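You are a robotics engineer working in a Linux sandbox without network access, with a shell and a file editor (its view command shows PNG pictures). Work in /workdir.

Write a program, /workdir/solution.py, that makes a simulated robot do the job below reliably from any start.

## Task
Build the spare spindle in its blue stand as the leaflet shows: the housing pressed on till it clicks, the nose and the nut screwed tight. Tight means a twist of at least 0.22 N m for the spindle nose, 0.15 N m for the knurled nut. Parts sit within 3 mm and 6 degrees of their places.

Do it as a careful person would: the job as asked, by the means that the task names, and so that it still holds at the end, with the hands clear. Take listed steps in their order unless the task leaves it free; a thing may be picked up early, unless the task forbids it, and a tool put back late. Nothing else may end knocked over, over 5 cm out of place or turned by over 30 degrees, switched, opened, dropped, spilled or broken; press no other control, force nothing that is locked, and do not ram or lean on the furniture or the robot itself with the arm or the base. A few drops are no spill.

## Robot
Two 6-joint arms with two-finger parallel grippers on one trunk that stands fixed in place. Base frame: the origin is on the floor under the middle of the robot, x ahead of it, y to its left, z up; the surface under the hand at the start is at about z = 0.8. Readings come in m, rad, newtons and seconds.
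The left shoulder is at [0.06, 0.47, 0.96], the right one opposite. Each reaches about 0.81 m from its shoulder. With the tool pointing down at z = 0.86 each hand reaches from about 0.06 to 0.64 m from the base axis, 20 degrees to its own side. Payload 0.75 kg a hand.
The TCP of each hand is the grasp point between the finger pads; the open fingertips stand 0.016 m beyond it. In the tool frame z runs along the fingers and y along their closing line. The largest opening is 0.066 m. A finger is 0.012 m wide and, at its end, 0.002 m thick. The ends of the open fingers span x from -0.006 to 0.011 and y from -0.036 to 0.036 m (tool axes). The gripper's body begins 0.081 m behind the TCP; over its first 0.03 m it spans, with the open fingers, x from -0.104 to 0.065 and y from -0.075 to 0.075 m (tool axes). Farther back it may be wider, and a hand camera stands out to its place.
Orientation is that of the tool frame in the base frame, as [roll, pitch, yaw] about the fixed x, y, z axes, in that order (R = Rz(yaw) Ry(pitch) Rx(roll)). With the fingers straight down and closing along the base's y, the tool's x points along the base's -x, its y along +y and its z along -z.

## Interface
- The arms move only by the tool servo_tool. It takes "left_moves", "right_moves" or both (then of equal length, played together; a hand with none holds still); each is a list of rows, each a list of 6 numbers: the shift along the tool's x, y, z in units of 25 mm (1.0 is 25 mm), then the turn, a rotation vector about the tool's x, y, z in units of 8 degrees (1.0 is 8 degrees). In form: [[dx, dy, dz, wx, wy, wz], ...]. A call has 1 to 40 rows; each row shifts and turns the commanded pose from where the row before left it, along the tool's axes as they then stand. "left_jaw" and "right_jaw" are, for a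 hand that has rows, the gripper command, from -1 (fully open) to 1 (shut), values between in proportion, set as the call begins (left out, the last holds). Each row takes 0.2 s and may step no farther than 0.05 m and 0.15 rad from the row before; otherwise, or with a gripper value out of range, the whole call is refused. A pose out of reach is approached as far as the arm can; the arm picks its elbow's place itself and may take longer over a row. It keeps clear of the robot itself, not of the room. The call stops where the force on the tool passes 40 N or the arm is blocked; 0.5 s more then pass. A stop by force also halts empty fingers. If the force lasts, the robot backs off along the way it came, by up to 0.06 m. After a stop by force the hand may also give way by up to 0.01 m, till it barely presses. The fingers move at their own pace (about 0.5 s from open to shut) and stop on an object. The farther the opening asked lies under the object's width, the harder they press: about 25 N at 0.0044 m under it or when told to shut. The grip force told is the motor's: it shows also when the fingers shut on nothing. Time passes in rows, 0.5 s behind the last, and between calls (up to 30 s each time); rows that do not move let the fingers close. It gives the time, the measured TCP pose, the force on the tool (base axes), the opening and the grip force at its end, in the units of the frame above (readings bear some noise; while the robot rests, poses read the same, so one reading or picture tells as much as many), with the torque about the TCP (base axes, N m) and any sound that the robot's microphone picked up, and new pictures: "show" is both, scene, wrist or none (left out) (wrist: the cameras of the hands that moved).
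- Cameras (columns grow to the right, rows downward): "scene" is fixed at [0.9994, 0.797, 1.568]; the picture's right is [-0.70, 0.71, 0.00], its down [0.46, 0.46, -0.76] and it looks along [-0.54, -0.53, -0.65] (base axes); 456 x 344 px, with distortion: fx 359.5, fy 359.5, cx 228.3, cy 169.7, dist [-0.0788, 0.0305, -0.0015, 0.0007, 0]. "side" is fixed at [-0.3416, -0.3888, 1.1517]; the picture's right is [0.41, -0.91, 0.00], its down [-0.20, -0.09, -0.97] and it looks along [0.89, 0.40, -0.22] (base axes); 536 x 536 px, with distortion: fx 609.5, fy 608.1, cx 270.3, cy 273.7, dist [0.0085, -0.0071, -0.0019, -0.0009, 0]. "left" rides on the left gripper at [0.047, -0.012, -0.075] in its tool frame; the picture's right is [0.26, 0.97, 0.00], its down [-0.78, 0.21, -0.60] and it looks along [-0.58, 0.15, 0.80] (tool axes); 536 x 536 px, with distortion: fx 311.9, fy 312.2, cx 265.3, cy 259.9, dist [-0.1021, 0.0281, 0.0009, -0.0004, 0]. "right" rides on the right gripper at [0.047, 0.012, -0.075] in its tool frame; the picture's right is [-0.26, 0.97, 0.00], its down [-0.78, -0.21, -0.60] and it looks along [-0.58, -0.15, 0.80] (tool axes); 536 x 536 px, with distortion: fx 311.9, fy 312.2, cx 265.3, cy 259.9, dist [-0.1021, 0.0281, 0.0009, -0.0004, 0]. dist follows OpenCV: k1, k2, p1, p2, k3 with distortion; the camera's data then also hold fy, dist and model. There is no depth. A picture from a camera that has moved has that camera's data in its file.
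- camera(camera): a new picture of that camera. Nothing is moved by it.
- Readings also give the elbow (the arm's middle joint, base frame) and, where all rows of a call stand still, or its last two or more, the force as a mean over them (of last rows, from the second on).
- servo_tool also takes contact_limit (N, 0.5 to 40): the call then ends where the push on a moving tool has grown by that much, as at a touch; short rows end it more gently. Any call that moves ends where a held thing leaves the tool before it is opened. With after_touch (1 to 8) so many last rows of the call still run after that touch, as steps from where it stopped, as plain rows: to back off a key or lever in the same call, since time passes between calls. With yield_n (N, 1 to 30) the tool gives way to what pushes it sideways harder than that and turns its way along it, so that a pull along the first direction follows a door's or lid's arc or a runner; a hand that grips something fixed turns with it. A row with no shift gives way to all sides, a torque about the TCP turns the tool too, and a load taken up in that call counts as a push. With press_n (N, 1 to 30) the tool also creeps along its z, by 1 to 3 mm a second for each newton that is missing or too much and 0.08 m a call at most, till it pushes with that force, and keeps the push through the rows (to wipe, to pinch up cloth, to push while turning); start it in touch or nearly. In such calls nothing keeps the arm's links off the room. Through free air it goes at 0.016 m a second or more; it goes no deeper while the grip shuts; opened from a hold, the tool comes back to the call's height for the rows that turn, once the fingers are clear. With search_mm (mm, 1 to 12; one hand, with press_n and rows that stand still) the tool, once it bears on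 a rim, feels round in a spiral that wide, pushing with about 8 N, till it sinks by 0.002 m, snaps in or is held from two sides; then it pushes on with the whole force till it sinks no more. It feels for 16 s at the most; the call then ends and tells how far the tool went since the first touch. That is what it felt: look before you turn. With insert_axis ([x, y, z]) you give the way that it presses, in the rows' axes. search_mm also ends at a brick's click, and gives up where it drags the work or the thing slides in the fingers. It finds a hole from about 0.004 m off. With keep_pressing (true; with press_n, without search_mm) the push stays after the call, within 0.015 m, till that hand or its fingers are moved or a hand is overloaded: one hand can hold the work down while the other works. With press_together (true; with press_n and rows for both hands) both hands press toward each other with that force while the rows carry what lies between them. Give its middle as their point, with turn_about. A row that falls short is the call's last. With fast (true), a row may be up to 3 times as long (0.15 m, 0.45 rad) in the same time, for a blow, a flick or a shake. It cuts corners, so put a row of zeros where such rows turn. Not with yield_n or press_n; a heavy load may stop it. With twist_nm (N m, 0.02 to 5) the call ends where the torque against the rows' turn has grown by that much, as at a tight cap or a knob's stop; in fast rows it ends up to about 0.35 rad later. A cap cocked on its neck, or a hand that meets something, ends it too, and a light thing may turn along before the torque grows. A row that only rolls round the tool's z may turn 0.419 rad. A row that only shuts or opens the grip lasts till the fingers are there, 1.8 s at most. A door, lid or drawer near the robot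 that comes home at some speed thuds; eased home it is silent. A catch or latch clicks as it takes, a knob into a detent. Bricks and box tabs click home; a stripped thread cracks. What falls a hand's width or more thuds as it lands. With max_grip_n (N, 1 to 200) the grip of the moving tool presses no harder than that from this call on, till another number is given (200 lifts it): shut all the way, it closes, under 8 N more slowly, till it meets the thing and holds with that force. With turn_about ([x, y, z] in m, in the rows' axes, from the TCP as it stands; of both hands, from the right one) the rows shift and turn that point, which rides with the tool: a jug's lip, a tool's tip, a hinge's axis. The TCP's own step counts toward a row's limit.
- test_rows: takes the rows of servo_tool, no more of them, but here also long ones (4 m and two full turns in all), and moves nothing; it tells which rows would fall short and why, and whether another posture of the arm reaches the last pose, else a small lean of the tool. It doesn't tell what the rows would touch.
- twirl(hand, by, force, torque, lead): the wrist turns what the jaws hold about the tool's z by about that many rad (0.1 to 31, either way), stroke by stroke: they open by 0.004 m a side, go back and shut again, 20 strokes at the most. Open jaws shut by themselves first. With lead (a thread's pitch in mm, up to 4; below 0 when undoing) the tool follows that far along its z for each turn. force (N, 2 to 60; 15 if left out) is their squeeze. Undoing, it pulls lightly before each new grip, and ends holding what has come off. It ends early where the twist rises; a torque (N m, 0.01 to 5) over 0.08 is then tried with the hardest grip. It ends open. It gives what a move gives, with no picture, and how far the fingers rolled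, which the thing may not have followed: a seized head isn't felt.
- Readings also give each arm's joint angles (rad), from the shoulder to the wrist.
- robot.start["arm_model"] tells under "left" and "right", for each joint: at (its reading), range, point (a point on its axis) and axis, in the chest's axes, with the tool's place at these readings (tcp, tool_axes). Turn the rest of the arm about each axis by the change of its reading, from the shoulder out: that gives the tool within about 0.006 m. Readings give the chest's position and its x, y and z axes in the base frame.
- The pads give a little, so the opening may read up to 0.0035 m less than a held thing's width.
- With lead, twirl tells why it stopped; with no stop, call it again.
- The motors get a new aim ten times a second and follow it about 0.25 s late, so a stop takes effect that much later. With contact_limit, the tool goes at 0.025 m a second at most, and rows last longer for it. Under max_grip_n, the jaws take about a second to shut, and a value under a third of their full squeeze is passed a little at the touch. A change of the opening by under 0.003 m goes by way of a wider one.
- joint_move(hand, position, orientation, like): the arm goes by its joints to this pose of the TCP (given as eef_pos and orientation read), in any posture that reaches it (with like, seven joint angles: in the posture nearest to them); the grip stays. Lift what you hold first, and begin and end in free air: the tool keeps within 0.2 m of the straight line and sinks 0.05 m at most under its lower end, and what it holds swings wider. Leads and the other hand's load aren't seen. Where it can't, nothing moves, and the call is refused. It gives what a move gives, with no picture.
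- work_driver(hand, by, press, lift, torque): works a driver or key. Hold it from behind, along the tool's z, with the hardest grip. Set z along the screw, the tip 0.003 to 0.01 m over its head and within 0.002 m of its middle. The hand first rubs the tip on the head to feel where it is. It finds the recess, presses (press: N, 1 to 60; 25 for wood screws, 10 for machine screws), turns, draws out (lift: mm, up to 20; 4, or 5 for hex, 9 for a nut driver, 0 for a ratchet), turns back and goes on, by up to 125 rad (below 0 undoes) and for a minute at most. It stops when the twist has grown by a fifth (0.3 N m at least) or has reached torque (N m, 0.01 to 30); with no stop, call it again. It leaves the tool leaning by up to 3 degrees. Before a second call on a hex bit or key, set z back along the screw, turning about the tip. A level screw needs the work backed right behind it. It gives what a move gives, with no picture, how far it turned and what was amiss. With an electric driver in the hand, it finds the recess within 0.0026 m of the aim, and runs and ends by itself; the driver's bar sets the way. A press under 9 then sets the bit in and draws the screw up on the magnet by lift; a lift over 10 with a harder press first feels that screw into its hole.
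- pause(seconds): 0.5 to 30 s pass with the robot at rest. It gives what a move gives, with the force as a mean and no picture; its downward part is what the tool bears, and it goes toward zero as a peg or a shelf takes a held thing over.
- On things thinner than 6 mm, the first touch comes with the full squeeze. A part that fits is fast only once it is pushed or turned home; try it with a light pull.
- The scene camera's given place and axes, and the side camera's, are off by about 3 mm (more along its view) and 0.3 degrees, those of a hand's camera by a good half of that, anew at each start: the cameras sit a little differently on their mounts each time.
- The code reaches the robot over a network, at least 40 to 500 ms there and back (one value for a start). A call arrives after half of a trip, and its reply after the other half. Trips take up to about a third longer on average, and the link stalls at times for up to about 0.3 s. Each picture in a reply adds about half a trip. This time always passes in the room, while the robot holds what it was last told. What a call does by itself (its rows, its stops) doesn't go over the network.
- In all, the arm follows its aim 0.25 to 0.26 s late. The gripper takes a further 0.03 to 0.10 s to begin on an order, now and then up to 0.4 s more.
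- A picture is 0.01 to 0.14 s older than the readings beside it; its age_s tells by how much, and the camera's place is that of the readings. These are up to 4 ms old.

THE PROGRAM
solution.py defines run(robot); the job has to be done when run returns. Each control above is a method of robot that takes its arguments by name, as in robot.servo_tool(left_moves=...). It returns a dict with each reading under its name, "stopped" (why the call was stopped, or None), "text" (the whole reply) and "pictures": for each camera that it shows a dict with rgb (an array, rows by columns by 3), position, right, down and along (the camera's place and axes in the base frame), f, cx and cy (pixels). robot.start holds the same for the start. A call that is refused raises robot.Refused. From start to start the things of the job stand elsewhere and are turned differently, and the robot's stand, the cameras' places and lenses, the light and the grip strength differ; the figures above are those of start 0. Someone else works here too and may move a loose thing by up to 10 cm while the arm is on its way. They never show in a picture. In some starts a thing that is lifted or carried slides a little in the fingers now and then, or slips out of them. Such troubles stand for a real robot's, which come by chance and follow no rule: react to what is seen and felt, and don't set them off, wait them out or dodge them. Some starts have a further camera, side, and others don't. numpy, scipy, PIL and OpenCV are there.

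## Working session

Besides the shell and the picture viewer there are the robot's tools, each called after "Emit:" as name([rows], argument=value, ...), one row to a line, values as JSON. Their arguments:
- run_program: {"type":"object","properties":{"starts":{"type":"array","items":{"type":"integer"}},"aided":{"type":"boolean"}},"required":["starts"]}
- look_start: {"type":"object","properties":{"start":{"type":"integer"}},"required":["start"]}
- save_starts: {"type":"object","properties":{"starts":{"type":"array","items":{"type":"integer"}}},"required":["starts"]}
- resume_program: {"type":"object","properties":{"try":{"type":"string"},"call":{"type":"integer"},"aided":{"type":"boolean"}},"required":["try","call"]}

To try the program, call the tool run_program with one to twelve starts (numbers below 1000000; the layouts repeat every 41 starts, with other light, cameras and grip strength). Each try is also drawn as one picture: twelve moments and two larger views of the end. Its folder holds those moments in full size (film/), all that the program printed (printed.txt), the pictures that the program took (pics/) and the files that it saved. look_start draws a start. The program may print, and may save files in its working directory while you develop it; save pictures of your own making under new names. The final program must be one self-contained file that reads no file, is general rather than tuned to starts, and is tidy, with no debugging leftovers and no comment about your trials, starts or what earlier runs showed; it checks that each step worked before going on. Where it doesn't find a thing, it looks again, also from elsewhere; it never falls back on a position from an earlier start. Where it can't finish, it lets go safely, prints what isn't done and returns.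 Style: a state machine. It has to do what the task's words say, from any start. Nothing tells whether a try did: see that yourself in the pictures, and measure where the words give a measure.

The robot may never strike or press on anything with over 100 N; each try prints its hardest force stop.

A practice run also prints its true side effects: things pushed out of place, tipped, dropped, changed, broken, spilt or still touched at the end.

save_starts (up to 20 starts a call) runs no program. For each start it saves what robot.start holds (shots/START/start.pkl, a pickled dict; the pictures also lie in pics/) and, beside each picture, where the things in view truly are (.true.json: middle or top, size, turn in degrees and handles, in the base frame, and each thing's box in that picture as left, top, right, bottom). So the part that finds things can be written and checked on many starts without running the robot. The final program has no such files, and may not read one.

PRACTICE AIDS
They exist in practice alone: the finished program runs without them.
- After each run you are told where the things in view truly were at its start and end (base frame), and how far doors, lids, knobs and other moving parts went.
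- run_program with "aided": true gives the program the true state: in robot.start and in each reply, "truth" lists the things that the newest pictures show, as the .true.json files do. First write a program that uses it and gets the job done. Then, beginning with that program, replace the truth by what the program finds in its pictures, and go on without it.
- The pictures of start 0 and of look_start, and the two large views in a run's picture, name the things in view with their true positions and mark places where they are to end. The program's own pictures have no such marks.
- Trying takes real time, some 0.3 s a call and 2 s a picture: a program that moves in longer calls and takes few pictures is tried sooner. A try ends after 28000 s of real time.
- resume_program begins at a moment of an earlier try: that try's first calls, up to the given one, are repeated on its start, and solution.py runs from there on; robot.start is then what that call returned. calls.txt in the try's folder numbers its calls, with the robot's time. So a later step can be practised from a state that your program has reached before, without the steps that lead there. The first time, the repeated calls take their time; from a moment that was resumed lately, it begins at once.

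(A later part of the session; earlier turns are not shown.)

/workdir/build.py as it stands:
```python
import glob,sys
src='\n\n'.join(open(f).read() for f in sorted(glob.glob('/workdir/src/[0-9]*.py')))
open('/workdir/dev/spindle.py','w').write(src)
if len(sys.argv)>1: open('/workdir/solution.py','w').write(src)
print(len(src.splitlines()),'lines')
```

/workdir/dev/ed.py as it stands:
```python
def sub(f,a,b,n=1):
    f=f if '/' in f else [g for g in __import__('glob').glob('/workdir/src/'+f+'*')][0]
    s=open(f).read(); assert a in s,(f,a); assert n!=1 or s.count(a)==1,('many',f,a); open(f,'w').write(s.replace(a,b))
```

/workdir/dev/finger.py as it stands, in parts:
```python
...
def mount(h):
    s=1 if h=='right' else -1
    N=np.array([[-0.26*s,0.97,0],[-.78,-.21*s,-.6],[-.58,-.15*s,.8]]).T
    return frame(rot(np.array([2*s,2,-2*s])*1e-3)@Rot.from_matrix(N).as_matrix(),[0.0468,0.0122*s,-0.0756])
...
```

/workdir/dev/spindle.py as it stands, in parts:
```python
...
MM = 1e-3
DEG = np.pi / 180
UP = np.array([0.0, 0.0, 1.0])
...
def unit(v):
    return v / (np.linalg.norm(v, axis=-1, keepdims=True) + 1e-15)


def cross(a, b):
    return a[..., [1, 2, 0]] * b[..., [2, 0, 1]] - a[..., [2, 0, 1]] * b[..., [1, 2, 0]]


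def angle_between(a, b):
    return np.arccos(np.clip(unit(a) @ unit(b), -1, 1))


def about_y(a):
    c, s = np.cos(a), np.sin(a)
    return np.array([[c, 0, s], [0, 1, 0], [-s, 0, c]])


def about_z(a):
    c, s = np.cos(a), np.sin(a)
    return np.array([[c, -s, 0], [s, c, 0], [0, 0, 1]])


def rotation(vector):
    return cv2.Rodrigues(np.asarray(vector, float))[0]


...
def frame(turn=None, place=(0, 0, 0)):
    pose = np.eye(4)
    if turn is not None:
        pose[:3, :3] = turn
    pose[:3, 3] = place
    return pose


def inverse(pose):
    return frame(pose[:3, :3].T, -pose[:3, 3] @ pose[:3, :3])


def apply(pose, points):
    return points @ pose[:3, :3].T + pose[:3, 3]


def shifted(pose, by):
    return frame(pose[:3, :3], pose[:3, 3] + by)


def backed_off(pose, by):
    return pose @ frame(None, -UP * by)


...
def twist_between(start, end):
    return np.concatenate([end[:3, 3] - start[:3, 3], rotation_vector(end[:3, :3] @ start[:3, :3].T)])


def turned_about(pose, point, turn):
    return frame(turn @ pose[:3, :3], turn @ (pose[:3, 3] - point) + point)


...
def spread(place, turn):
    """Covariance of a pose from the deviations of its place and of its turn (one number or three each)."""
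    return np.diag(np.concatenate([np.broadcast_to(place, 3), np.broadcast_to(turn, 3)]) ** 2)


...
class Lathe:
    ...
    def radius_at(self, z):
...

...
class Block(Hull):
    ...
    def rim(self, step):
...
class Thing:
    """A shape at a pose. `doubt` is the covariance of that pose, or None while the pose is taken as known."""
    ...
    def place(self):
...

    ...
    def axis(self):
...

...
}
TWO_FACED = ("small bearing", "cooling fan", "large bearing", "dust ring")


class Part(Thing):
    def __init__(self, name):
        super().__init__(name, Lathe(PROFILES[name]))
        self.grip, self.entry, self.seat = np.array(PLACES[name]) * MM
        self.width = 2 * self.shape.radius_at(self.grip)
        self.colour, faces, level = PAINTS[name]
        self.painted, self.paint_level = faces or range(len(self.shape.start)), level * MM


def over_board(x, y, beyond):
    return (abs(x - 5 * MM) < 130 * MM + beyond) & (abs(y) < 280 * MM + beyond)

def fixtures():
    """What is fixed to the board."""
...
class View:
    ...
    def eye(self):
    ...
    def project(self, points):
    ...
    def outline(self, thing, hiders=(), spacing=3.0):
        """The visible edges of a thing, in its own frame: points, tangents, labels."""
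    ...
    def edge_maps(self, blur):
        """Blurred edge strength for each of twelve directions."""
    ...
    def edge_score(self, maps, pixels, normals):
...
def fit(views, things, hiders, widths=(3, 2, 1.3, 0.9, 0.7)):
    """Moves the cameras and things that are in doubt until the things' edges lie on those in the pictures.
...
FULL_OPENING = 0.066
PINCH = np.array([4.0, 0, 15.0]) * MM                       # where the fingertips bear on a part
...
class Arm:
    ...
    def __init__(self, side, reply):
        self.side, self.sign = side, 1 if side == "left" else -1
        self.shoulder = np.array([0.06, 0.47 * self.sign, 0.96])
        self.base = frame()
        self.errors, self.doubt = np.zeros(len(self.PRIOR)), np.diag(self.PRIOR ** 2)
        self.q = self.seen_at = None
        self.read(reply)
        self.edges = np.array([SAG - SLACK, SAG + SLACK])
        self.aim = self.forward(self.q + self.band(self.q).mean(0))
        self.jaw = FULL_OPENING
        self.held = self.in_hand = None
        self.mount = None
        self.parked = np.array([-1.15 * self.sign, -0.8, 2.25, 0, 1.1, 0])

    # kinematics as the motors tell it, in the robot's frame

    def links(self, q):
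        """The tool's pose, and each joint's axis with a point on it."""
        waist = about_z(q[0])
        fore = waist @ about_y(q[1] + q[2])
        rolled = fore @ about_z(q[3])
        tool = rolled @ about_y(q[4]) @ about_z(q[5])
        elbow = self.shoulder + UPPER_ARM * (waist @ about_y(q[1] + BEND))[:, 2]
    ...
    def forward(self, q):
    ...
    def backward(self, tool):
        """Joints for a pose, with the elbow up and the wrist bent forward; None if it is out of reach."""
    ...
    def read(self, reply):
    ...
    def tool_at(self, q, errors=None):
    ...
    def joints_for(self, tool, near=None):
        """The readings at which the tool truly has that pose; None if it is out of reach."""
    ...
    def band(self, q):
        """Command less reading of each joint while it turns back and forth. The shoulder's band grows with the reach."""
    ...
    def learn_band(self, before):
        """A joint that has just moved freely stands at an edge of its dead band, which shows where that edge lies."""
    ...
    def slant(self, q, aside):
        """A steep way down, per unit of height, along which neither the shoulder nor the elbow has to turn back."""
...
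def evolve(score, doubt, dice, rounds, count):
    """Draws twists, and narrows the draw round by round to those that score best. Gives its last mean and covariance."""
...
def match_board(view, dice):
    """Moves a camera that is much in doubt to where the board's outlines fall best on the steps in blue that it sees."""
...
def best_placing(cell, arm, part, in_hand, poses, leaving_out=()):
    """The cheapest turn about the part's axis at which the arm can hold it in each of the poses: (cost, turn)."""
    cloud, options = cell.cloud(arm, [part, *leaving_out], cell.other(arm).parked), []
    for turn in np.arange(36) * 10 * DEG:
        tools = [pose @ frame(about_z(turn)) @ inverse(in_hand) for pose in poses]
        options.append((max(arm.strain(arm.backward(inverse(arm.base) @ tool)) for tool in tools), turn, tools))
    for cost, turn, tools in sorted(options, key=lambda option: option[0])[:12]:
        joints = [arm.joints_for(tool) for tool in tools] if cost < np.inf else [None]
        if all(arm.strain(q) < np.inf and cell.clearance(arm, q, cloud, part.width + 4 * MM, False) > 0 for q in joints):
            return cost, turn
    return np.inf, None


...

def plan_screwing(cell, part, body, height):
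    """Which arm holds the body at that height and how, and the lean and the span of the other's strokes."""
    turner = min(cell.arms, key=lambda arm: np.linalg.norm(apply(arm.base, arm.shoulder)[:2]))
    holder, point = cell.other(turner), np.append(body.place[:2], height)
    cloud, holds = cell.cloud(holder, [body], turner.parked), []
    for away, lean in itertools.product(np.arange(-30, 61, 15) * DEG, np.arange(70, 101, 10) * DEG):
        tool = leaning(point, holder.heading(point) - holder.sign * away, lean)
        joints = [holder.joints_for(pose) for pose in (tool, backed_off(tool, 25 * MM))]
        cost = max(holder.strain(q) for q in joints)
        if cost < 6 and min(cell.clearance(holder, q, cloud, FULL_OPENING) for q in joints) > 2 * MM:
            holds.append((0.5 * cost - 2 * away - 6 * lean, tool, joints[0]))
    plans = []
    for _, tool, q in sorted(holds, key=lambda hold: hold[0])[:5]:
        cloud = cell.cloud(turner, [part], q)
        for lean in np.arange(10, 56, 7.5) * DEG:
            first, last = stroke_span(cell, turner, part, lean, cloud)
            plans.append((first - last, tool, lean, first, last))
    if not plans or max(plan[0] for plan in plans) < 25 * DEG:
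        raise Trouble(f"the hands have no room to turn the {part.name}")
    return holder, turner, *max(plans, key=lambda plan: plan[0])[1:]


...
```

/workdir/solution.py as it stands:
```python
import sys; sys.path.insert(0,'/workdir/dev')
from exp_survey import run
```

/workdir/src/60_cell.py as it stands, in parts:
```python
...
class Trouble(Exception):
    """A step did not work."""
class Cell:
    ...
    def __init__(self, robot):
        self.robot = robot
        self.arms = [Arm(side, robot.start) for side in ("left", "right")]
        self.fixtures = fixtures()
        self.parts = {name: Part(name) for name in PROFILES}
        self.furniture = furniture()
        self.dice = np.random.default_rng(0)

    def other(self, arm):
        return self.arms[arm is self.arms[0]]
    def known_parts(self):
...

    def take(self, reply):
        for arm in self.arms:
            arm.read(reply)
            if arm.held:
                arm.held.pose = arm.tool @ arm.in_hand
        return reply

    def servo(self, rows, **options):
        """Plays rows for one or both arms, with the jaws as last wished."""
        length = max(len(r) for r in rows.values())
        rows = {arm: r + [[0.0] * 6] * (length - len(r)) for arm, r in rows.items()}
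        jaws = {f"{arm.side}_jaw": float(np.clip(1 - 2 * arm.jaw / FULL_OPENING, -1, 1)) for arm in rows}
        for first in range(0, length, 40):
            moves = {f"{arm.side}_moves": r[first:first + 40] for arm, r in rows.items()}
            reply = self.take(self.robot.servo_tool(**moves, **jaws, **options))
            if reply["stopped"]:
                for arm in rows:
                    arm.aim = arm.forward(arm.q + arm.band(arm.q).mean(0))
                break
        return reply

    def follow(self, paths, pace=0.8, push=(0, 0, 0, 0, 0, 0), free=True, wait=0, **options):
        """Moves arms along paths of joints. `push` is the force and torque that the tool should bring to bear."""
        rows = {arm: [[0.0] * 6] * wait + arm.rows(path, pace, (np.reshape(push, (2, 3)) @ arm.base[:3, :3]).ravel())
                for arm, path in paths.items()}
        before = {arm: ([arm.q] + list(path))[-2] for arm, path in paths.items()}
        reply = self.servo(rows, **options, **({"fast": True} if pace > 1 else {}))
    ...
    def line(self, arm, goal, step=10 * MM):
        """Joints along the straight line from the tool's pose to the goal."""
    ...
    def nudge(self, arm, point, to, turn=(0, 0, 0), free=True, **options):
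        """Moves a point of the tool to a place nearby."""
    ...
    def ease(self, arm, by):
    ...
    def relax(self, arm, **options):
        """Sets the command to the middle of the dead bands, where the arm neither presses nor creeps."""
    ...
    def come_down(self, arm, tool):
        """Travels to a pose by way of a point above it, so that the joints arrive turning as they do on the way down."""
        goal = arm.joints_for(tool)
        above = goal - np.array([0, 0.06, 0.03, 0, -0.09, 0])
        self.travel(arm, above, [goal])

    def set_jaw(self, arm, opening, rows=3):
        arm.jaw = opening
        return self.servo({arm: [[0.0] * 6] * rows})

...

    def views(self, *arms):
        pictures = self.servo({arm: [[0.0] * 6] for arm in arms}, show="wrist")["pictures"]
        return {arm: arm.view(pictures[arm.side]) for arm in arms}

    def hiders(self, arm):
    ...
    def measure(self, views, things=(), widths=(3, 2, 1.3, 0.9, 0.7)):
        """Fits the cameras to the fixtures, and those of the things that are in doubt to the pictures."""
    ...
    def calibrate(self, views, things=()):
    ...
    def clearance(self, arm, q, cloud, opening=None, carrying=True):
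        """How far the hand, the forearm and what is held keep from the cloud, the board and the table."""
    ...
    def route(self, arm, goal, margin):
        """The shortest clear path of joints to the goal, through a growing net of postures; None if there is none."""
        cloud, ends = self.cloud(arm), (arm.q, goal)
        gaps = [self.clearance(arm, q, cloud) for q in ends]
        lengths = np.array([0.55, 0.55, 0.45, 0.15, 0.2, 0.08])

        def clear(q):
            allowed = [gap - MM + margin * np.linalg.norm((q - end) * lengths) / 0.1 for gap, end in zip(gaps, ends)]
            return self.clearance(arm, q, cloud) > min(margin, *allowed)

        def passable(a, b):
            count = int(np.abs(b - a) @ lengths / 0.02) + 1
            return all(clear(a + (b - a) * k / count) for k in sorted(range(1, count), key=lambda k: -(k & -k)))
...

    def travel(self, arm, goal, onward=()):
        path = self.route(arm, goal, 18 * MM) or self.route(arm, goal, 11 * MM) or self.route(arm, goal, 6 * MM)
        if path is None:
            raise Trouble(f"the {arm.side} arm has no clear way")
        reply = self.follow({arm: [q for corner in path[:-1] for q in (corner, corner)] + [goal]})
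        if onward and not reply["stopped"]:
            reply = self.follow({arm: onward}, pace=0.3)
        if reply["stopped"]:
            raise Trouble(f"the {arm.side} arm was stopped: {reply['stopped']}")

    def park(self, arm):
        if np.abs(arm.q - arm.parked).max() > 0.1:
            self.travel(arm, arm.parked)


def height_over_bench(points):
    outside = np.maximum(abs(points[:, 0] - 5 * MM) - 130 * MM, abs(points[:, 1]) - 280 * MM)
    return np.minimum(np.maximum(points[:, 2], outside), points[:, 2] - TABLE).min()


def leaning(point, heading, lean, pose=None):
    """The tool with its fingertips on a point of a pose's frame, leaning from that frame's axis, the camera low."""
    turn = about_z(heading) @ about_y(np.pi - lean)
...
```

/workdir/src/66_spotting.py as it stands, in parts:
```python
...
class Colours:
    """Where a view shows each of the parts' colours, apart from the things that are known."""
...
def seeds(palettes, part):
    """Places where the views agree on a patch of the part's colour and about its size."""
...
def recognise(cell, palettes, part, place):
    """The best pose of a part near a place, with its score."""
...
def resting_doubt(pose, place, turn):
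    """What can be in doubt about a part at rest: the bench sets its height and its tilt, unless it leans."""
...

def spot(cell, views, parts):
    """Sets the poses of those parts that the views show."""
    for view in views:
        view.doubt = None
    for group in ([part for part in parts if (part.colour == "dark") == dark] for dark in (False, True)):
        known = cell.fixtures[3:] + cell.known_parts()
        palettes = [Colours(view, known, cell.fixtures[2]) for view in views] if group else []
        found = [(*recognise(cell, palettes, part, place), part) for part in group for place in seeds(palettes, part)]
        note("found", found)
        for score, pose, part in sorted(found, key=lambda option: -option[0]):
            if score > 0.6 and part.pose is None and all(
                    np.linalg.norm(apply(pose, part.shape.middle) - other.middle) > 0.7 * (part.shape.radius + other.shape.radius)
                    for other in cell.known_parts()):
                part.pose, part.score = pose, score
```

```bash
cd /workdir; python - <<'E'
import sys; sys.path.insert(0,'dev')
from ed import sub
# kit
sub('30','''TWO_FACED = (''','''HOLDERS = {"rotor": [(80, 225, 2)], "long trimming burr": [(90, -220, 0), (20, -220, 0)]}
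GUIDES = {"rear cover": None, "small bearing": "rear cover", "rotor": "small bearing", "long trimming burr": "brass collet"}
TWO_FACED = (''')
sub('30','''TWO_FACED = ("small bearing", "cooling fan", "large bearing", "dust ring")
''','''TWO_FACED = ("small bearing", "cooling fan", "large bearing", "dust ring")

# name: what is held against it and at what height, the thread's turns, the twist that is asked, and the grip for it
THREADS = {"spindle nose": ("motor housing", 80 * MM, 3.5, 0.22, 16), "knurled nut": ("rotor", 165.5 * MM, 4.2, 0.15, 200)}
THREAD_LENGTH = 4 * MM
''')
sub('30','''        self.painted, self.paint_level = faces or range(len(self.shape.start)), level * MM
''','''        self.painted, self.paint_level = faces or range(len(self.shape.start)), level * MM
        self.landing = self.seat + THREAD_LENGTH * (name in THREADS)
        self.holders = [frame(None, np.array(place) * MM) for place in HOLDERS.get(name, ())]
        self.sure = self.seated = False
''')
# arm
sub('50','''        self.errors, self.doubt = np.zeros(len(self.PRIOR)), np.diag(self.PRIOR ** 2)
        self.q = self.seen_at = None
''','''        self.forget()
''')
sub('50','''    # kinematics as the motors tell it''','''    def forget(self):
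        self.errors, self.doubt = np.zeros(len(self.PRIOR)), np.diag(self.PRIOR ** 2)
        self.seen_at, self.calibrated = None, False

    # kinematics as the motors tell it''')
sub('50','''        self.mount = None
''','''        self.mount = None
        self.squeeze = 200
''')
# cell
sub('60','''        self.dice = np.random.default_rng(0)
''','''        self.dice = np.random.default_rng(0)
        self.sounds = ""
''')
sub('60','''    # calls

    def take(self, reply):
''','''    def spindle(self):
        return [part for part in self.parts.values() if part.seated]

    # calls

    def take(self, reply):
        self.sounds += str(reply.get("heard") or "")
''')
sub('60','''                    arm.aim = arm.forward(arm.q + arm.band(arm.q).mean(0))
                break
        return reply
''','''                    arm.aim = arm.forward(arm.q + arm.band(arm.q).mean(0))
                break
        for arm in self.arms:
            if arm.held and arm.opening < arm.held.width - min(6 * MM, 0.6 * arm.held.width):
                part, arm.held = arm.held, None
                part.pose = None
                raise Trouble(f"the {part.name} slipped out of the {arm.side} hand")
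        return reply
''')
sub('60','''    def views(self, *arms):
        pictures = self.servo({arm: [[0.0] * 6] for arm in arms}, show="wrist")["pictures"]
        return {arm: arm.view(pictures[arm.side]) for arm in arms}
''','''    def pictures(self, *arms):
        return self.servo({arm: [[0.0] * 6] for arm in arms}, show="wrist")["pictures"]

    def views(self, *arms):
        pictures = self.pictures(*arms)
        return {arm: arm.view(pictures[arm.side]) for arm in arms}
''')
sub('60','''        def clear(q):
            allowed = [gap - MM + margin * np.linalg.norm((q - end) * lengths) / 0.1 for gap, end in zip(gaps, ends)]
            return self.clearance(arm, q, cloud) > min(margin, *allowed)
''','''        def clear(q):
            away = np.linalg.norm((q - ends) * lengths, axis=1)
            return (arm.tool_at(q)[2, 3] > min(0.11, *(heights - 5 * MM + 0.2 * away))
                    and self.clearance(arm, q, cloud) > min(margin, *(gaps - MM + margin * away / 0.1)))
''')
sub('60','''        cloud, ends = self.cloud(arm), (arm.q, goal)
        gaps = [self.clearance(arm, q, cloud) for q in ends]
''','''        cloud, ends = self.cloud(arm), np.array([arm.q, goal])
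        gaps, heights = np.array([(self.clearance(arm, q, cloud), arm.tool_at(q)[2, 3]) for q in ends]).T
''')
sub('60','''    def travel(self, arm, goal, onward=()):
''','''    def travel(self, arm, goal, onward=()):
        if goal is None:
            raise Trouble(f"the {arm.side} arm does not reach")
''')
sub('60','''        above = goal - np.array([0, 0.06, 0.03, 0, -0.09, 0])
        self.travel(arm, above, [goal])
''','''        self.travel(arm, goal if goal is None else goal - np.array([0, 0.06, 0.03, 0, -0.09, 0]), [goal])
''')
sub('60','''            self.travel(arm, arm.parked)
''','''            self.travel(arm, arm.parked)

    def fold(self):
        """Parks both arms before anything is known: each hand is drawn in to its shoulder before the waist turns."""
        tucked = [-1.0, 2.55, 0, 1.15, 0]
        reply = self.follow({arm: [np.array([waist, *tucked]) for waist in np.repeat([arm.q[0], arm.parked[0]], 2)]
                             + [arm.parked] for arm in self.arms})
        if reply["stopped"]:
            raise Trouble(f"the arms were stopped: {reply['stopped']}")
''')
# spotting
s=open('src/66_spotting.py').read(); s=s[:s.index('def spot(')]
s+='''def in_holder(cell, views, part):
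    """The part's pose if the views show it standing in its block."""
    best = (0.42, None)
    for pose in part.holders:
        trial = Thing(part.name, part.shape, pose, spread([MM, MM, 0.4 * MM], 0.5 * DEG))
        counts, shares = np.array(list(fit(views, [trial], [cell.fixtures[3:]] * len(views), (2, 1.3, 0.9)).values())).T
        best = max(best, (counts @ shares / (counts.sum() + 10), trial.pose), key=lambda option: option[0])
    note("holder", part.name, best[0])
    return best[1]


def spot(cell, views, parts, least=0.8):
    """Finds the parts anew in the views. Those that are not found are left without a pose."""
    for view in views:
        view.doubt = None
    for part in parts:
        part.pose = in_holder(cell, views, part) if views else None
        part.sure = part.pose is not None
    for dark in (False, True):
        group = [part for part in parts if part.pose is None and (part.colour == "dark") == dark]
        if not group or not views:
            continue
        palettes = [Colours(view, cell.fixtures[3:] + cell.known_parts(), cell.fixtures[2]) for view in views]
        found = [(*recognise(cell, palettes, part, place), part) for part in group for place in seeds(palettes, part)]
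        for score, pose, part in sorted(found, key=lambda option: -option[0]):
            if score > least and part.pose is None:
                middle, radius = apply(pose, part.shape.middle), part.shape.radius
                if all(np.linalg.norm(middle - other.middle) > 0.7 * (radius + other.shape.radius)
                       for other in cell.known_parts()):
                    part.pose, part.sure = pose, score > 1.55 and pose[2, 2] > 0.995
                    note("spotted", part.name, round(score, 2), part.middle * 1e3, part.axis)


def shift_onto_edges(views, thing, doubt, hiders, dice):
    """Moves a thing, within that doubt, to where its edges fall best on those in the pictures."""
    terms = []
    for view, hidden in zip(views, hiders):
        points, tangents, _ = view.outline(thing, hidden, 4.0)
        if len(points):
            points = apply(thing.pose, points)
            normals = view.across(points, tangents @ thing.pose[:3, :3].T)[1]
            terms.append((view, view.edge_maps(2.5), points - thing.middle, normals))

    def score(twists):
        turns = Rotation.from_rotvec(twists[:, 3:]).as_matrix().transpose(0, 2, 1)
        return sum(view.edge_score(maps, view.project(points @ turns + thing.middle + twists[:, None, :3]), normals).sum(1)
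                   for view, maps, points, normals in terms)

    if terms:
        twist = evolve(score, doubt, dice, 10, 300)[0]
        thing.pose = shifted(turned_about(thing.pose, thing.middle, rotation(twist[3:])), twist[:3])
'''
open('src/66_spotting.py','w').write(s)
E
cat > src/68_looking.py <<'E'
# ---------------------------------------------------------------- looking

# Where the left arm looks to survey the bench (the right one mirrors it): focus, slope, distance, turn of the heading.
SURVEY = [((-20, 90), 60, 300, 30), ((-120, 50), 50, 260, 35), ((-125, 230), 50, 260, 30),
          ((-40, 300), 60, 270, 30), ((40, 230), 60, 270, -10), ((60, 40), 68, 270, 0)]
SEEN = 0.44    # share of a thing's edges that a picture has to show


def note(*words):
    pass


def vantage(cell, arm, focus, slope, distance, aside=20 * DEG, turn=0):
    """Joints from which the arm's camera looks down that slope at the focus; None if there are none.

    `aside` is the line of sight's angle from the fingers: up to 24 degrees it passes ahead of them, beyond that between.
    """
    sight = unit(np.array([-np.sin(aside), 0.1 * arm.sign, np.cos(aside)]))
    heading, cloud, options = arm.heading(focus) + turn * arm.sign, cell.cloud(arm), []
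    for veer, tilt, back in itertools.product(np.arange(-3, 4), (0, 1, -1, 2, 3), (0, 1, 2, 3)):
        axes = about_z(heading + veer * 15 * DEG) @ about_y(np.pi / 2 + slope - tilt * 8 * DEG + aside)
        tool = frame(axes, focus - axes @ (sight * (distance + back * 0.03) + arm.mount[:3, 3]))
        cost = 0.3 * veer ** 2 + 0.4 * tilt ** 2 + 0.7 * back ** 2 + arm.strain(arm.backward(inverse(arm.base) @ tool))
        options.append((cost, tool))
    for cost, tool in sorted(options, key=lambda option: option[0])[:60]:
        q = arm.joints_for(tool)
        if cost + arm.strain(q) < np.inf and cell.clearance(arm, q, cloud) > 15 * MM:
            return q
    return None


def go_to_vantage(cell, arm, *where, **how):
    goal = vantage(cell, arm, *where, **how)
    path = None if goal is None else cell.way_to(arm, goal)
    if path:
        cell.drive(arm, path)
    return bool(path)


def sight(cell, arm):
    """A view of the bench whose camera pose the fixtures bear out, or None. It calibrates the arm, afresh if need be."""
    picture, trials = cell.pictures(arm)[arm.side], []
    before = arm.errors, arm.doubt, arm.seen_at, arm.calibrated
    if arm.calibrated:
        view = arm.view(picture)
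        note("sight", {arm: view}, None, cell.calibrate({arm: view}))
        trials.append((view.agreement + 0.08, view, (arm.errors, arm.doubt, arm.seen_at, True)))
    for _ in range(2):
        if trials and trials[-1][0] > 0.62:
            break
        arm.forget()
        view = arm.view(picture)
        match_board(view, cell.dice)
        support = cell.measure({arm: view}, widths=(5, 4, 3, 2, 1.3, 0.9, 0.7))
        note("afresh", {arm: view}, None, support)
        count, share = support[view, cell.fixtures[3]]
        if count > 100 and share > 0.62:
            trials.append((view.agreement, view, (arm.errors, arm.doubt, arm.seen_at, True)))
    _, view, (arm.errors, arm.doubt, arm.seen_at, arm.calibrated) = max([(0.47, None, before)] + trials, key=lambda t: t[0])
    return view


def survey(cell, stray=0.0):
    """Views of the whole bench. With `stray`, they are taken from somewhat other places."""
    views = []
    for arm in cell.arms:
        cell.park(cell.other(arm))
        for (x, y), slope, distance, turn in SURVEY:
            dx, dy, steeper, veer = stray * cell.dice.uniform(-1, 1, 4)
            focus = np.array([x + 40 * dx, y * arm.sign + 50 * dy, 0]) * MM
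            if go_to_vantage(cell, arm, focus, (slope + 10 * steeper) * DEG, distance * MM, 14 * DEG, (turn + 30 * veer) * DEG):
                views.append(sight(cell, arm))
    return [view for view in views if view]


def look_around(cell, place, distance):
    """Views of a place on the bench from two sides, by the nearer arm."""
    arm, views = min(cell.arms, key=lambda arm: np.linalg.norm(apply(arm.base, arm.shoulder) - place)), []
    cell.park(cell.other(arm))
    for slope, turn in ((58, 0), (50, 45)):
        if go_to_vantage(cell, arm, place, slope * DEG, distance, 16 * DEG, turn * DEG):
            views.append(sight(cell, arm))
    return [view for view in views if view]


def examine(cell, arms, part, doubt, guide=None):
    """Fits a part anew in the arms' pictures, and with it the seated part that guides it. Tells if it was seen."""
    views = cell.views(*arms)
    things, hand = [part] + [guide] * bool(guide), next((arm for arm in arms if arm.held is part), None)
    kept = [(item, dict(vars(item))) for item in things + list(arms) + list(views.values())]
    wide = np.sqrt(doubt[0, 0]) * 312 / np.linalg.norm(part.middle - views[arms[0]].eye)
    trials = []
    for attempt in range(3 if hand else 1):
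        if attempt:
            slide = np.kron(np.eye(2), hand.tool[:3, :3])
            slide = slide @ spread(np.array([5, 0.7, 5]) * MM, np.array([2, 12, 2]) * DEG) @ slide.T
            shift_onto_edges(views.values(), part, slide, [cell.hiders(arm) for arm in views], cell.dice)
        part.doubt = doubt
        if guide:
            guide.doubt = spread([MM, MM, 0.3 * MM], 0.4 * DEG)
        support = cell.measure(views, things, [w for w in (9, 6.5, 4.5) if w < 1.5 * wide] + [3, 2, 1.3, 0.9, 0.7])
        note("examine", views, part, support, guide.place * 1e3 if guide else "")
        counts, shares = np.array([support[view, part] for view in views.values()]).T
        for thing in things:
            thing.doubt = None
        trials.append((counts @ shares / (counts.sum() + 3) - 0.04 * bool(attempt), [(item, dict(vars(item))) for item, _ in kept]))
        for item, state in kept:
            vars(item).update(state)
        if trials[-1][0] > SEEN + 0.1:
            break
    share, states = max(trials, key=lambda trial: trial[0])
    if share > SEEN:
        for item, state in states:
            vars(item).update(state)
    return share > SEEN
E
cat > src/70_skills.py <<'E'
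# ---------------------------------------------------------------- taking and placing

class Grip:
    """A way to take a part: the arm, its heading and lean about the part's axis, and the play between the fingers."""

    def __init__(self, part, arm, heading, lean, play):
        self.part, self.arm, self.lean = part, arm, lean
        self.opening = min(FULL_OPENING, part.width + play)
        self.on_part = backed_off(leaning(UP * part.grip, heading, lean), -2.5 * MM * (abs(part.axis[2]) < 0.5))

    def tool(self, height=0.0):
        """The tool's pose at a height on its way down, which runs in the plane of the fingers."""
        tool = self.part.pose @ self.on_part
        if height:
            way, across = self.arm.slant(self.arm.joints_for(tool), 0), tool[:3, 1]
            tool = shifted(tool, -height * (way - across * (way @ across)))
        return tool


def best_placing(cell, arm, part, in_hand, poses):
    """The cheapest turn about the part's axis at which the arm can hold it in each of the poses: (cost, turn)."""
    cloud, options = cell.cloud(arm, [part], cell.other(arm).parked), []
    for turn in np.arange(36) * 10 * DEG:
        tools = [pose @ frame(about_z(turn)) @ inverse(in_hand) for pose in poses]
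        options.append((max(arm.strain(arm.backward(inverse(arm.base) @ tool)) for tool in tools), turn, tools))
    for cost, turn, tools in sorted(options, key=lambda option: option[0])[:12]:
        joints = [arm.joints_for(tool) for tool in tools] if cost < np.inf else [None]
        if all(arm.strain(q) < np.inf and cell.clearance(arm, q, cloud, part.width + 4 * MM, False) > 0 for q in joints):
            return cost, turn
    return np.inf, None


def way_in(part):
    """The poses between which a part goes onto the spindle."""
    return [frame(None, UP * z) for z in (part.landing + 2 * MM, part.entry + 30 * MM)]


def plan_grip(cell, part, poses):
    """The cheapest grip with which one arm can both take the part and hold it in each of the poses; None if none can."""
    options, placings, best = [], {}, (np.inf, None)
    for arm, heading, lean in itertools.product(cell.arms, np.arange(0, 360, 10) * DEG, np.arange(20, 126, 7.5) * DEG):
        tool = part.pose @ leaning(UP * part.grip, heading, lean)
        if tool[2, 2] < -0.3:
            strain = max(arm.strain(arm.backward(inverse(arm.base) @ shifted(tool, UP * z))) for z in (0, 0.06))
            options.append((strain + min(abs(lean / DEG - 38) / 20, 2) ** 2 + 3 * tool[2, 1] ** 2, arm, heading, lean))
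    clouds = {arm: cell.cloud(arm, [part], cell.other(arm).parked) + (0, 0, 0, MM) for arm in cell.arms}
    for cost, arm, heading, lean in sorted(options, key=lambda option: option[0]):
        if cost >= best[0]:
            break
        if (arm, lean) not in placings:
            placings[arm, lean] = best_placing(cell, arm, part, inverse(Grip(part, arm, 0, lean, 0).on_part), poses)[0]
        for play, risk in ((14 * MM, 0), (9 * MM, 1), (5 * MM, 3)):
            grip, total = Grip(part, arm, heading, lean, play), cost + placings[arm, lean] + risk
            if total < best[0] and arm.strain(arm.joints_for(grip.tool())) < np.inf:
                gap = 3 * MM
                for height in (0, 0.02, 0.06):
                    q = arm.joints_for(grip.tool(height)) if gap > 0 else None
                    gap = min(gap, cell.clearance(arm, q, clouds[arm], grip.opening) if arm.strain(q) < np.inf else 0)
                if gap > 0:
                    best = min(best, (total + 2 * (1 - gap / (3 * MM)), grip), key=lambda option: option[0])
    note("plan", part.name, round(best[0], 2), *([best[1].arm.side, round(best[1].lean / DEG), best[1].opening] if best[1] else []))
    return best[1]


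def take(cell, grip):
    """Comes down on the part and shuts the fingers. Tells if the part was still there, and is held."""
    arm, part = grip.arm, grip.part

    def step(height, turn=(0, 0, 0)):
        cell.nudge(arm, PINCH, apply(grip.tool(height), PINCH), turn)
        note("step", height * 1e3, (apply(arm.tool, PINCH) - apply(grip.tool(height), PINCH)) * 1e3, arm.force)

    arm.jaw = grip.opening
    over = min(apply(part.pose, part.shape.cloud)[:, 2].max() - apply(grip.tool(), PINCH)[2], 25 * MM)
    cell.come_down(arm, grip.tool(over + 28 * MM))
    if not examine(cell, [arm], part, resting_doubt(part.pose, 2 * MM, 3 * DEG)):
        return False
    step(over + 12 * MM, twist_between(arm.tool, grip.tool())[3:])
    step(min(over + 3 * MM, 12 * MM))
    if not examine(cell, [arm], part, resting_doubt(part.pose, MM, 2 * DEG)):
        return False
    step(3 * MM)
    step(0.3 * MM)
    cell.set_jaw(arm, 0, max_grip_n=200)
    note("gripped", arm)
    if not -3.2 * MM < arm.opening - part.width < 2 * MM:
        return False
    arm.held, arm.in_hand = part, inverse(arm.tool) @ part.pose
    return True


def rise(cell, arm, by):
    cell.slide(arm, shifted(arm.tool, UP * by), pace=0.3)


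def let_go(cell, arm, opening):
    """Opens the fingers without pressing, and draws them back and up."""
    cell.relax(arm)
    arm.held = None
    cell.set_jaw(arm, min(opening, FULL_OPENING))
    cell.slide(arm, shifted(arm.tool, -unit(arm.tool[:3, 2] * (1, 1, 0)) * 50 * MM + UP * 45 * MM), pace=0.4)


def guide_of(cell, part):
    return cell.parts.get(GUIDES.get(part.name, "rotor"))


def centre_line(cell, part, z):
    """The point at that height of the line along which a part goes in."""
    guide = guide_of(cell, part)
    if guide is None:
        return UP * z
    if guide.name == "rotor":
        return guide.place + guide.axis * (z - guide.place[2]) / guide.axis[2]
    return np.append(guide.middle[:2], z)


def glide_in(cell, arm, eyes, way):
    """Brings the held part's foot down onto the mouth of its seat. Tells if the pictures showed it there."""
    part = arm.held

    def goal(height):
        return centre_line(cell, part, part.entry) - way * height * MM

    def step(height):
        cell.nudge(arm, arm.in_hand[:3, 3], goal(height), cross(part.axis, UP) * (height > 5))
        note("glide", height, (part.place - goal(height)) * 1e3, part.axis[:2] / DEG)

    step(14)
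    for _ in range(3):
        step(7.5)
        seen = examine(cell, eyes, part, spread(0.8 * MM, 1.2 * DEG), guide_of(cell, part))
        if seen and np.linalg.norm(part.place - goal(7.5)) < 3 * MM and angle_between(part.axis, UP) < 2.5 * DEG:
            break
    else:
        return False
    for height in (3.5, 1.5, 0.3):
        step(height)
    return True


def lower(cell, arm, line, careful_above, floor):
    """Lowers the held part along a line in short steps till it bears on something."""
    part, free_force, stalled = arm.held, arm.force[2], 0
    for _ in range(45):
        z, before = part.place[2], arm.q
        step = 2 * MM if z > careful_above or stalled else np.clip((z - floor) / 1.5, 2 * MM, 12 * MM)
        gain = 0.5 * (z > floor + 2 * MM and not stalled)
        cell.nudge(arm, arm.in_hand[:3, 3], part.place + (line(z - step) - part.place) * (gain, gain, 1),
                   gain * cross(part.axis, UP), free=False)
        stalled = 0 if z - part.place[2] > 0.5 * step else stalled + 1
        note("lower", (part.place - line(part.place[2]))[:2] * 1e3, round(part.place[2] * 1e3, 1), part.axis[:2] / DEG, arm.force, cell.sounds)
        if not stalled:
            arm.learn_band(before)
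        elif stalled > 6 or arm.force[2] - free_force > 2.5 and stalled >= (2 if part.place[2] < floor + 1.5 * MM else 3):
            break


def feel_in(cell, arm, press):
    """Lets the robot feel round for the way in, where a part has come to bear on a rim."""
    cell.relax(arm)
    reply = cell.servo({arm: [[0.0] * 6] * 3}, press_n=press, search_mm=3, insert_axis=[float(v) for v in -arm.tool[2, :3]])
    note("feel", arm.held.place * 1e3, reply["stopped"])
    cell.relax(arm)


def press_till_click(cell, arm):
    for _ in range(8):
        if "snap" in cell.sounds or "click" in cell.sounds:
            return True
        cell.ease(arm, -2.5 * MM * UP)
        note("press", arm.held.place * 1e3, arm.force)
    return False


def put_down(cell, arm, pose):
    """Sets the held part down in a pose on the bench, or as near to that pose as the arm can hold it."""
    part = arm.held
    turn = best_placing(cell, arm, part, arm.in_hand, [pose, shifted(pose, UP * 0.06)])[1]
    if turn is None:
        raise Trouble(f"the {part.name} cannot be set down")
    depth = 30 * MM * bool(part.holders)
    cell.come_down(arm, shifted(pose, UP * (depth + 20 * MM)) @ frame(about_z(turn)) @ inverse(arm.in_hand))
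    examine(cell, [arm], part, spread(1.5 * MM, 3 * DEG))
    for height in (10 * MM, 4 * MM):
        cell.nudge(arm, arm.in_hand[:3, 3], pose[:3, 3] + UP * (depth + height))
    for _ in range(4 + 4 * bool(depth)):
        cell.nudge(arm, arm.in_hand[:3, 3], pose[:3, 3] + UP * max(part.place[2] - pose[2, 3] - 5 * MM, 0), free=False)
    let_go(cell, arm, part.width + 12 * MM)
E
cat > src/80_threads.py <<'E'
# ---------------------------------------------------------------- threads

STROKE_STEP = 7.5 * DEG


class Screwing:
    """One hand holds the spindle, which would turn along. The other swings round it, leaning, stroke by stroke."""

    def __init__(self, cell, part):
        self.cell, self.part = cell, part
        body, self.height, self.turns, self.twist, self.squeeze = THREADS[part.name]
        self.body = cell.parts[body]
        self.opening = min(part.width + 16 * MM, FULL_OPENING)
        plans = []
        for turner in sorted(cell.arms, key=lambda arm: np.linalg.norm(apply(arm.base, arm.shoulder)[:2])):
            if not plans or max(plan[0] for plan in plans) < 50:
                plans += self.plans(turner)
        if not plans:
            raise Trouble(f"the hands have no room to turn the {part.name}")
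        _, self.turner, self.hold, self.lean, self.first, self.last = max(plans, key=lambda plan: plan[0])
        self.holder = cell.other(self.turner)
        note("screwing", self.turner.side, self.lean / DEG, self.first / DEG, self.last / DEG, self.hold[:3, 2])

    @property
    def point(self):
        return np.append(self.part.place[:2], self.part.seat + self.part.grip + 2 * MM)

    def plans(self, turner):
        """Ways to hold and to turn, each with its merit: long strokes at a small lean."""
        cell, holder, holds = self.cell, self.cell.other(turner), []
        point, cloud = np.append(self.body.place[:2], self.height), cell.cloud(holder, [self.body], turner.parked)
        for away, lean in itertools.product(np.arange(-30, 61, 15) * DEG, np.arange(70, 101, 10) * DEG):
            tool = leaning(point, holder.heading(point) - holder.sign * away, lean)
            joints = [holder.joints_for(pose) for pose in (tool, backed_off(tool, 25 * MM))]
            cost = max(holder.strain(q) for q in joints)
            if cost < 6 and min(cell.clearance(holder, q, cloud, FULL_OPENING) for q in joints) > 2 * MM:
                holds.append((0.5 * cost - 2 * away - 6 * lean + 9 * max(lean - np.pi / 2, 0), tool, joints[0]))
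        for _, tool, q in sorted(holds, key=lambda hold: hold[0])[:4]:
            cloud = cell.cloud(turner, [self.part], q)
            for lean in (17, 24, 31, 38, 46):
                first, last = self.span(turner, lean * DEG, cloud)
                if first - last > 25 * DEG:
                    yield min((first - last) / DEG, 135) - 1.5 * (lean - 17), turner, tool, lean * DEG, first, last

    def span(self, arm, lean, cloud):
        """The first and last heading of the longest stroke that the arm can make at that lean."""
        middle, ends = arm.heading(self.point), []

        def possible(heading):
            q = arm.joints_for(leaning(self.point, heading, lean))
            return arm.strain(q) < 3.5 and self.cell.clearance(arm, q, cloud, self.opening) > 4 * MM

        if not possible(middle):
            return middle, middle
        for sense in (1, -1):
            count = 0
            while count < 12 and possible(middle + sense * (count + 1) * STROKE_STEP):
                count += 1
            ends.append(middle + sense * count * STROKE_STEP)
        return ends

    def look(self, arm):
        views = self.cell.views(arm)
        note("screw", views, self.part, self.cell.calibrate(views, self.cell.spindle()[3:]))

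    def steady(self):
        """Takes hold of the body. The shaft is taken with the fingers resting on the dust ring, clear of the nut."""
        cell, arm = self.cell, self.holder
        cell.park(self.turner)
        arm.jaw = min(self.part.width + 24 * MM, FULL_OPENING)
        cell.travel(arm, arm.joints_for(backed_off(self.hold, 25 * MM)))
        self.look(arm)
        cell.slide(arm, backed_off(self.hold, 8 * MM), pace=0.4)
        self.look(arm)
        for back in (3 * MM, -MM):
            cell.nudge(arm, PINCH, apply(backed_off(self.hold, back), PINCH))
            note("hold", arm)
        width = 2 * self.body.shape.radius_at(self.height - self.body.seat)
        if self.body.name == "rotor":
            cell.set_jaw(arm, width + 4 * MM, 2)
            for down in (3.5 * MM, 6 * MM):
                cell.nudge(arm, PINCH, apply(backed_off(self.hold, -MM), PINCH) - UP * down, free=False)
                note("hold", arm)
        arm.jaw = 0
        cell.relax(arm, max_grip_n=200)
        cell.set_jaw(arm, 0, 1)
        note("hold", arm)
        if abs(arm.opening - width) > 3 * MM:
            raise Trouble(f"the {arm.side} hand did not get hold of the {self.body.name}")

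    def reach(self):
        cell, arm, heading = self.cell, self.turner, (self.first + self.last) / 2
        tool, arm.jaw = leaning(self.point, heading, self.lean), self.opening
        cell.travel(arm, arm.joints_for(backed_off(tool, 45 * MM)))
        self.look(arm)
        cell.slide(arm, backed_off(tool, 12 * MM), pace=0.4)
        self.look(arm)
        cell.slide(arm, tool, pace=0.3)
        note("there", arm)
        self.stroke(heading, self.first, pace=1)

    def stroke(self, start, end, pace, **options):
        arm, path = self.turner, [self.turner.q]
        for heading in np.linspace(start, end, int(abs(end - start) / (STROKE_STEP * pace) + 0.99) + 1)[1:]:
            path.append(arm.joints_for(leaning(self.point, heading, self.lean), path[-1]))
        reply = self.cell.follow({arm: path[1:]}, pace=pace, **options)
        if reply["stopped"]:
            raise Trouble(f"the {arm.side} arm was stopped: {reply['stopped']}")

    def turn(self):
        """Makes strokes till the fingers slip under more than the twist that is asked. Returns the twist reached."""
        arm, twists, squeeze = self.turner, [], self.squeeze
        for count in range(int(1.7 * self.turns * 2 * np.pi / (self.first - self.last)) + 4):
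            if count:
                arm.jaw = self.opening
                self.stroke(self.last, self.first, 2.5, wait=1)
                note("back", arm)
            bearing = bool(twists) and twists[-1] > 0.7 * self.twist
            arm.jaw = 0
            self.stroke(self.first, self.last, 1.5, wait=2 if squeeze == 200 else 5, free=False, max_grip_n=squeeze,
                        push=(0, 0, -8 if bearing else -3, 0, 0, 0))
            if abs(arm.opening - self.part.width) > 4 * MM:
                raise Trouble(f"the {arm.side} hand lost the {self.part.name}")
            twists.append(arm.torque @ arm.forward(arm.q)[:3, 2])
            note("turn", arm, round(twists[-1], 3), "holder", self.holder.torque, apply(self.holder.tool, PINCH) * 1e3, self.cell.sounds)
            if min(twists[-2:]) > 1.35 * self.twist and count or min(twists[-5:]) > 0.7 * self.twist and count > 3:
                break
            if bearing and squeeze < 200 and twists[-1] < 1.5 * self.twist:
                squeeze += 5
        return max(twists[-3:])

    def leave(self):
        cell = self.cell
        cell.relax(self.turner)
        cell.set_jaw(self.turner, self.opening, max_grip_n=200)
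        cell.slide(self.turner, backed_off(self.turner.tool, 45 * MM), pace=0.4)
        cell.park(self.turner)
        cell.set_jaw(self.holder, min(self.part.width + 24 * MM, FULL_OPENING))
        cell.slide(self.holder, backed_off(self.holder.tool, 25 * MM), pace=0.4)
        cell.park(self.holder)
E
python - <<'E'
import sys; sys.path.insert(0,'dev')
from ed import sub
s=open('src/60_cell.py').read(); a=s.index('    def travel('); b=s.index('    def park(')
s=s[:a]+'''    def way_to(self, arm, goal):
        return self.route(arm, goal, 18 * MM) or self.route(arm, goal, 11 * MM) or self.route(arm, goal, 6 * MM)

    def drive(self, arm, path, pace=0.8):
        reply = self.follow({arm: [q for corner in path[:-1] for q in (corner, corner)] + path[-1:]}, pace)
        if reply["stopped"]:
            raise Trouble(f"the {arm.side} arm was stopped: {reply['stopped']}")

    def travel(self, arm, goal):
        path = None if goal is None else self.way_to(arm, goal)
        if not path:
            raise Trouble(f"the {arm.side} arm has no clear way")
        self.drive(arm, path)

'''+s[b:]
open('src/60_cell.py','w').write(s)
sub('60','''goal - np.array([0, 0.06, 0.03, 0, -0.09, 0]), [goal])
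''','''goal - np.array([0, 0.06, 0.03, 0, -0.09, 0]))
        self.drive(arm, [goal], pace=0.3)
''')
sub('60','''    def set_jaw(self, arm, opening, rows=3):
        arm.jaw = opening
        return self.servo({arm: [[0.0] * 6] * rows})''','''    def set_jaw(self, arm, opening, rows=3, **options):
        arm.jaw = opening
        return self.servo({arm: [[0.0] * 6] * rows}, **options)''')
sub('50','''        self.squeeze = 200
''','')
E
python build.py
```

```text
1818 lines
```

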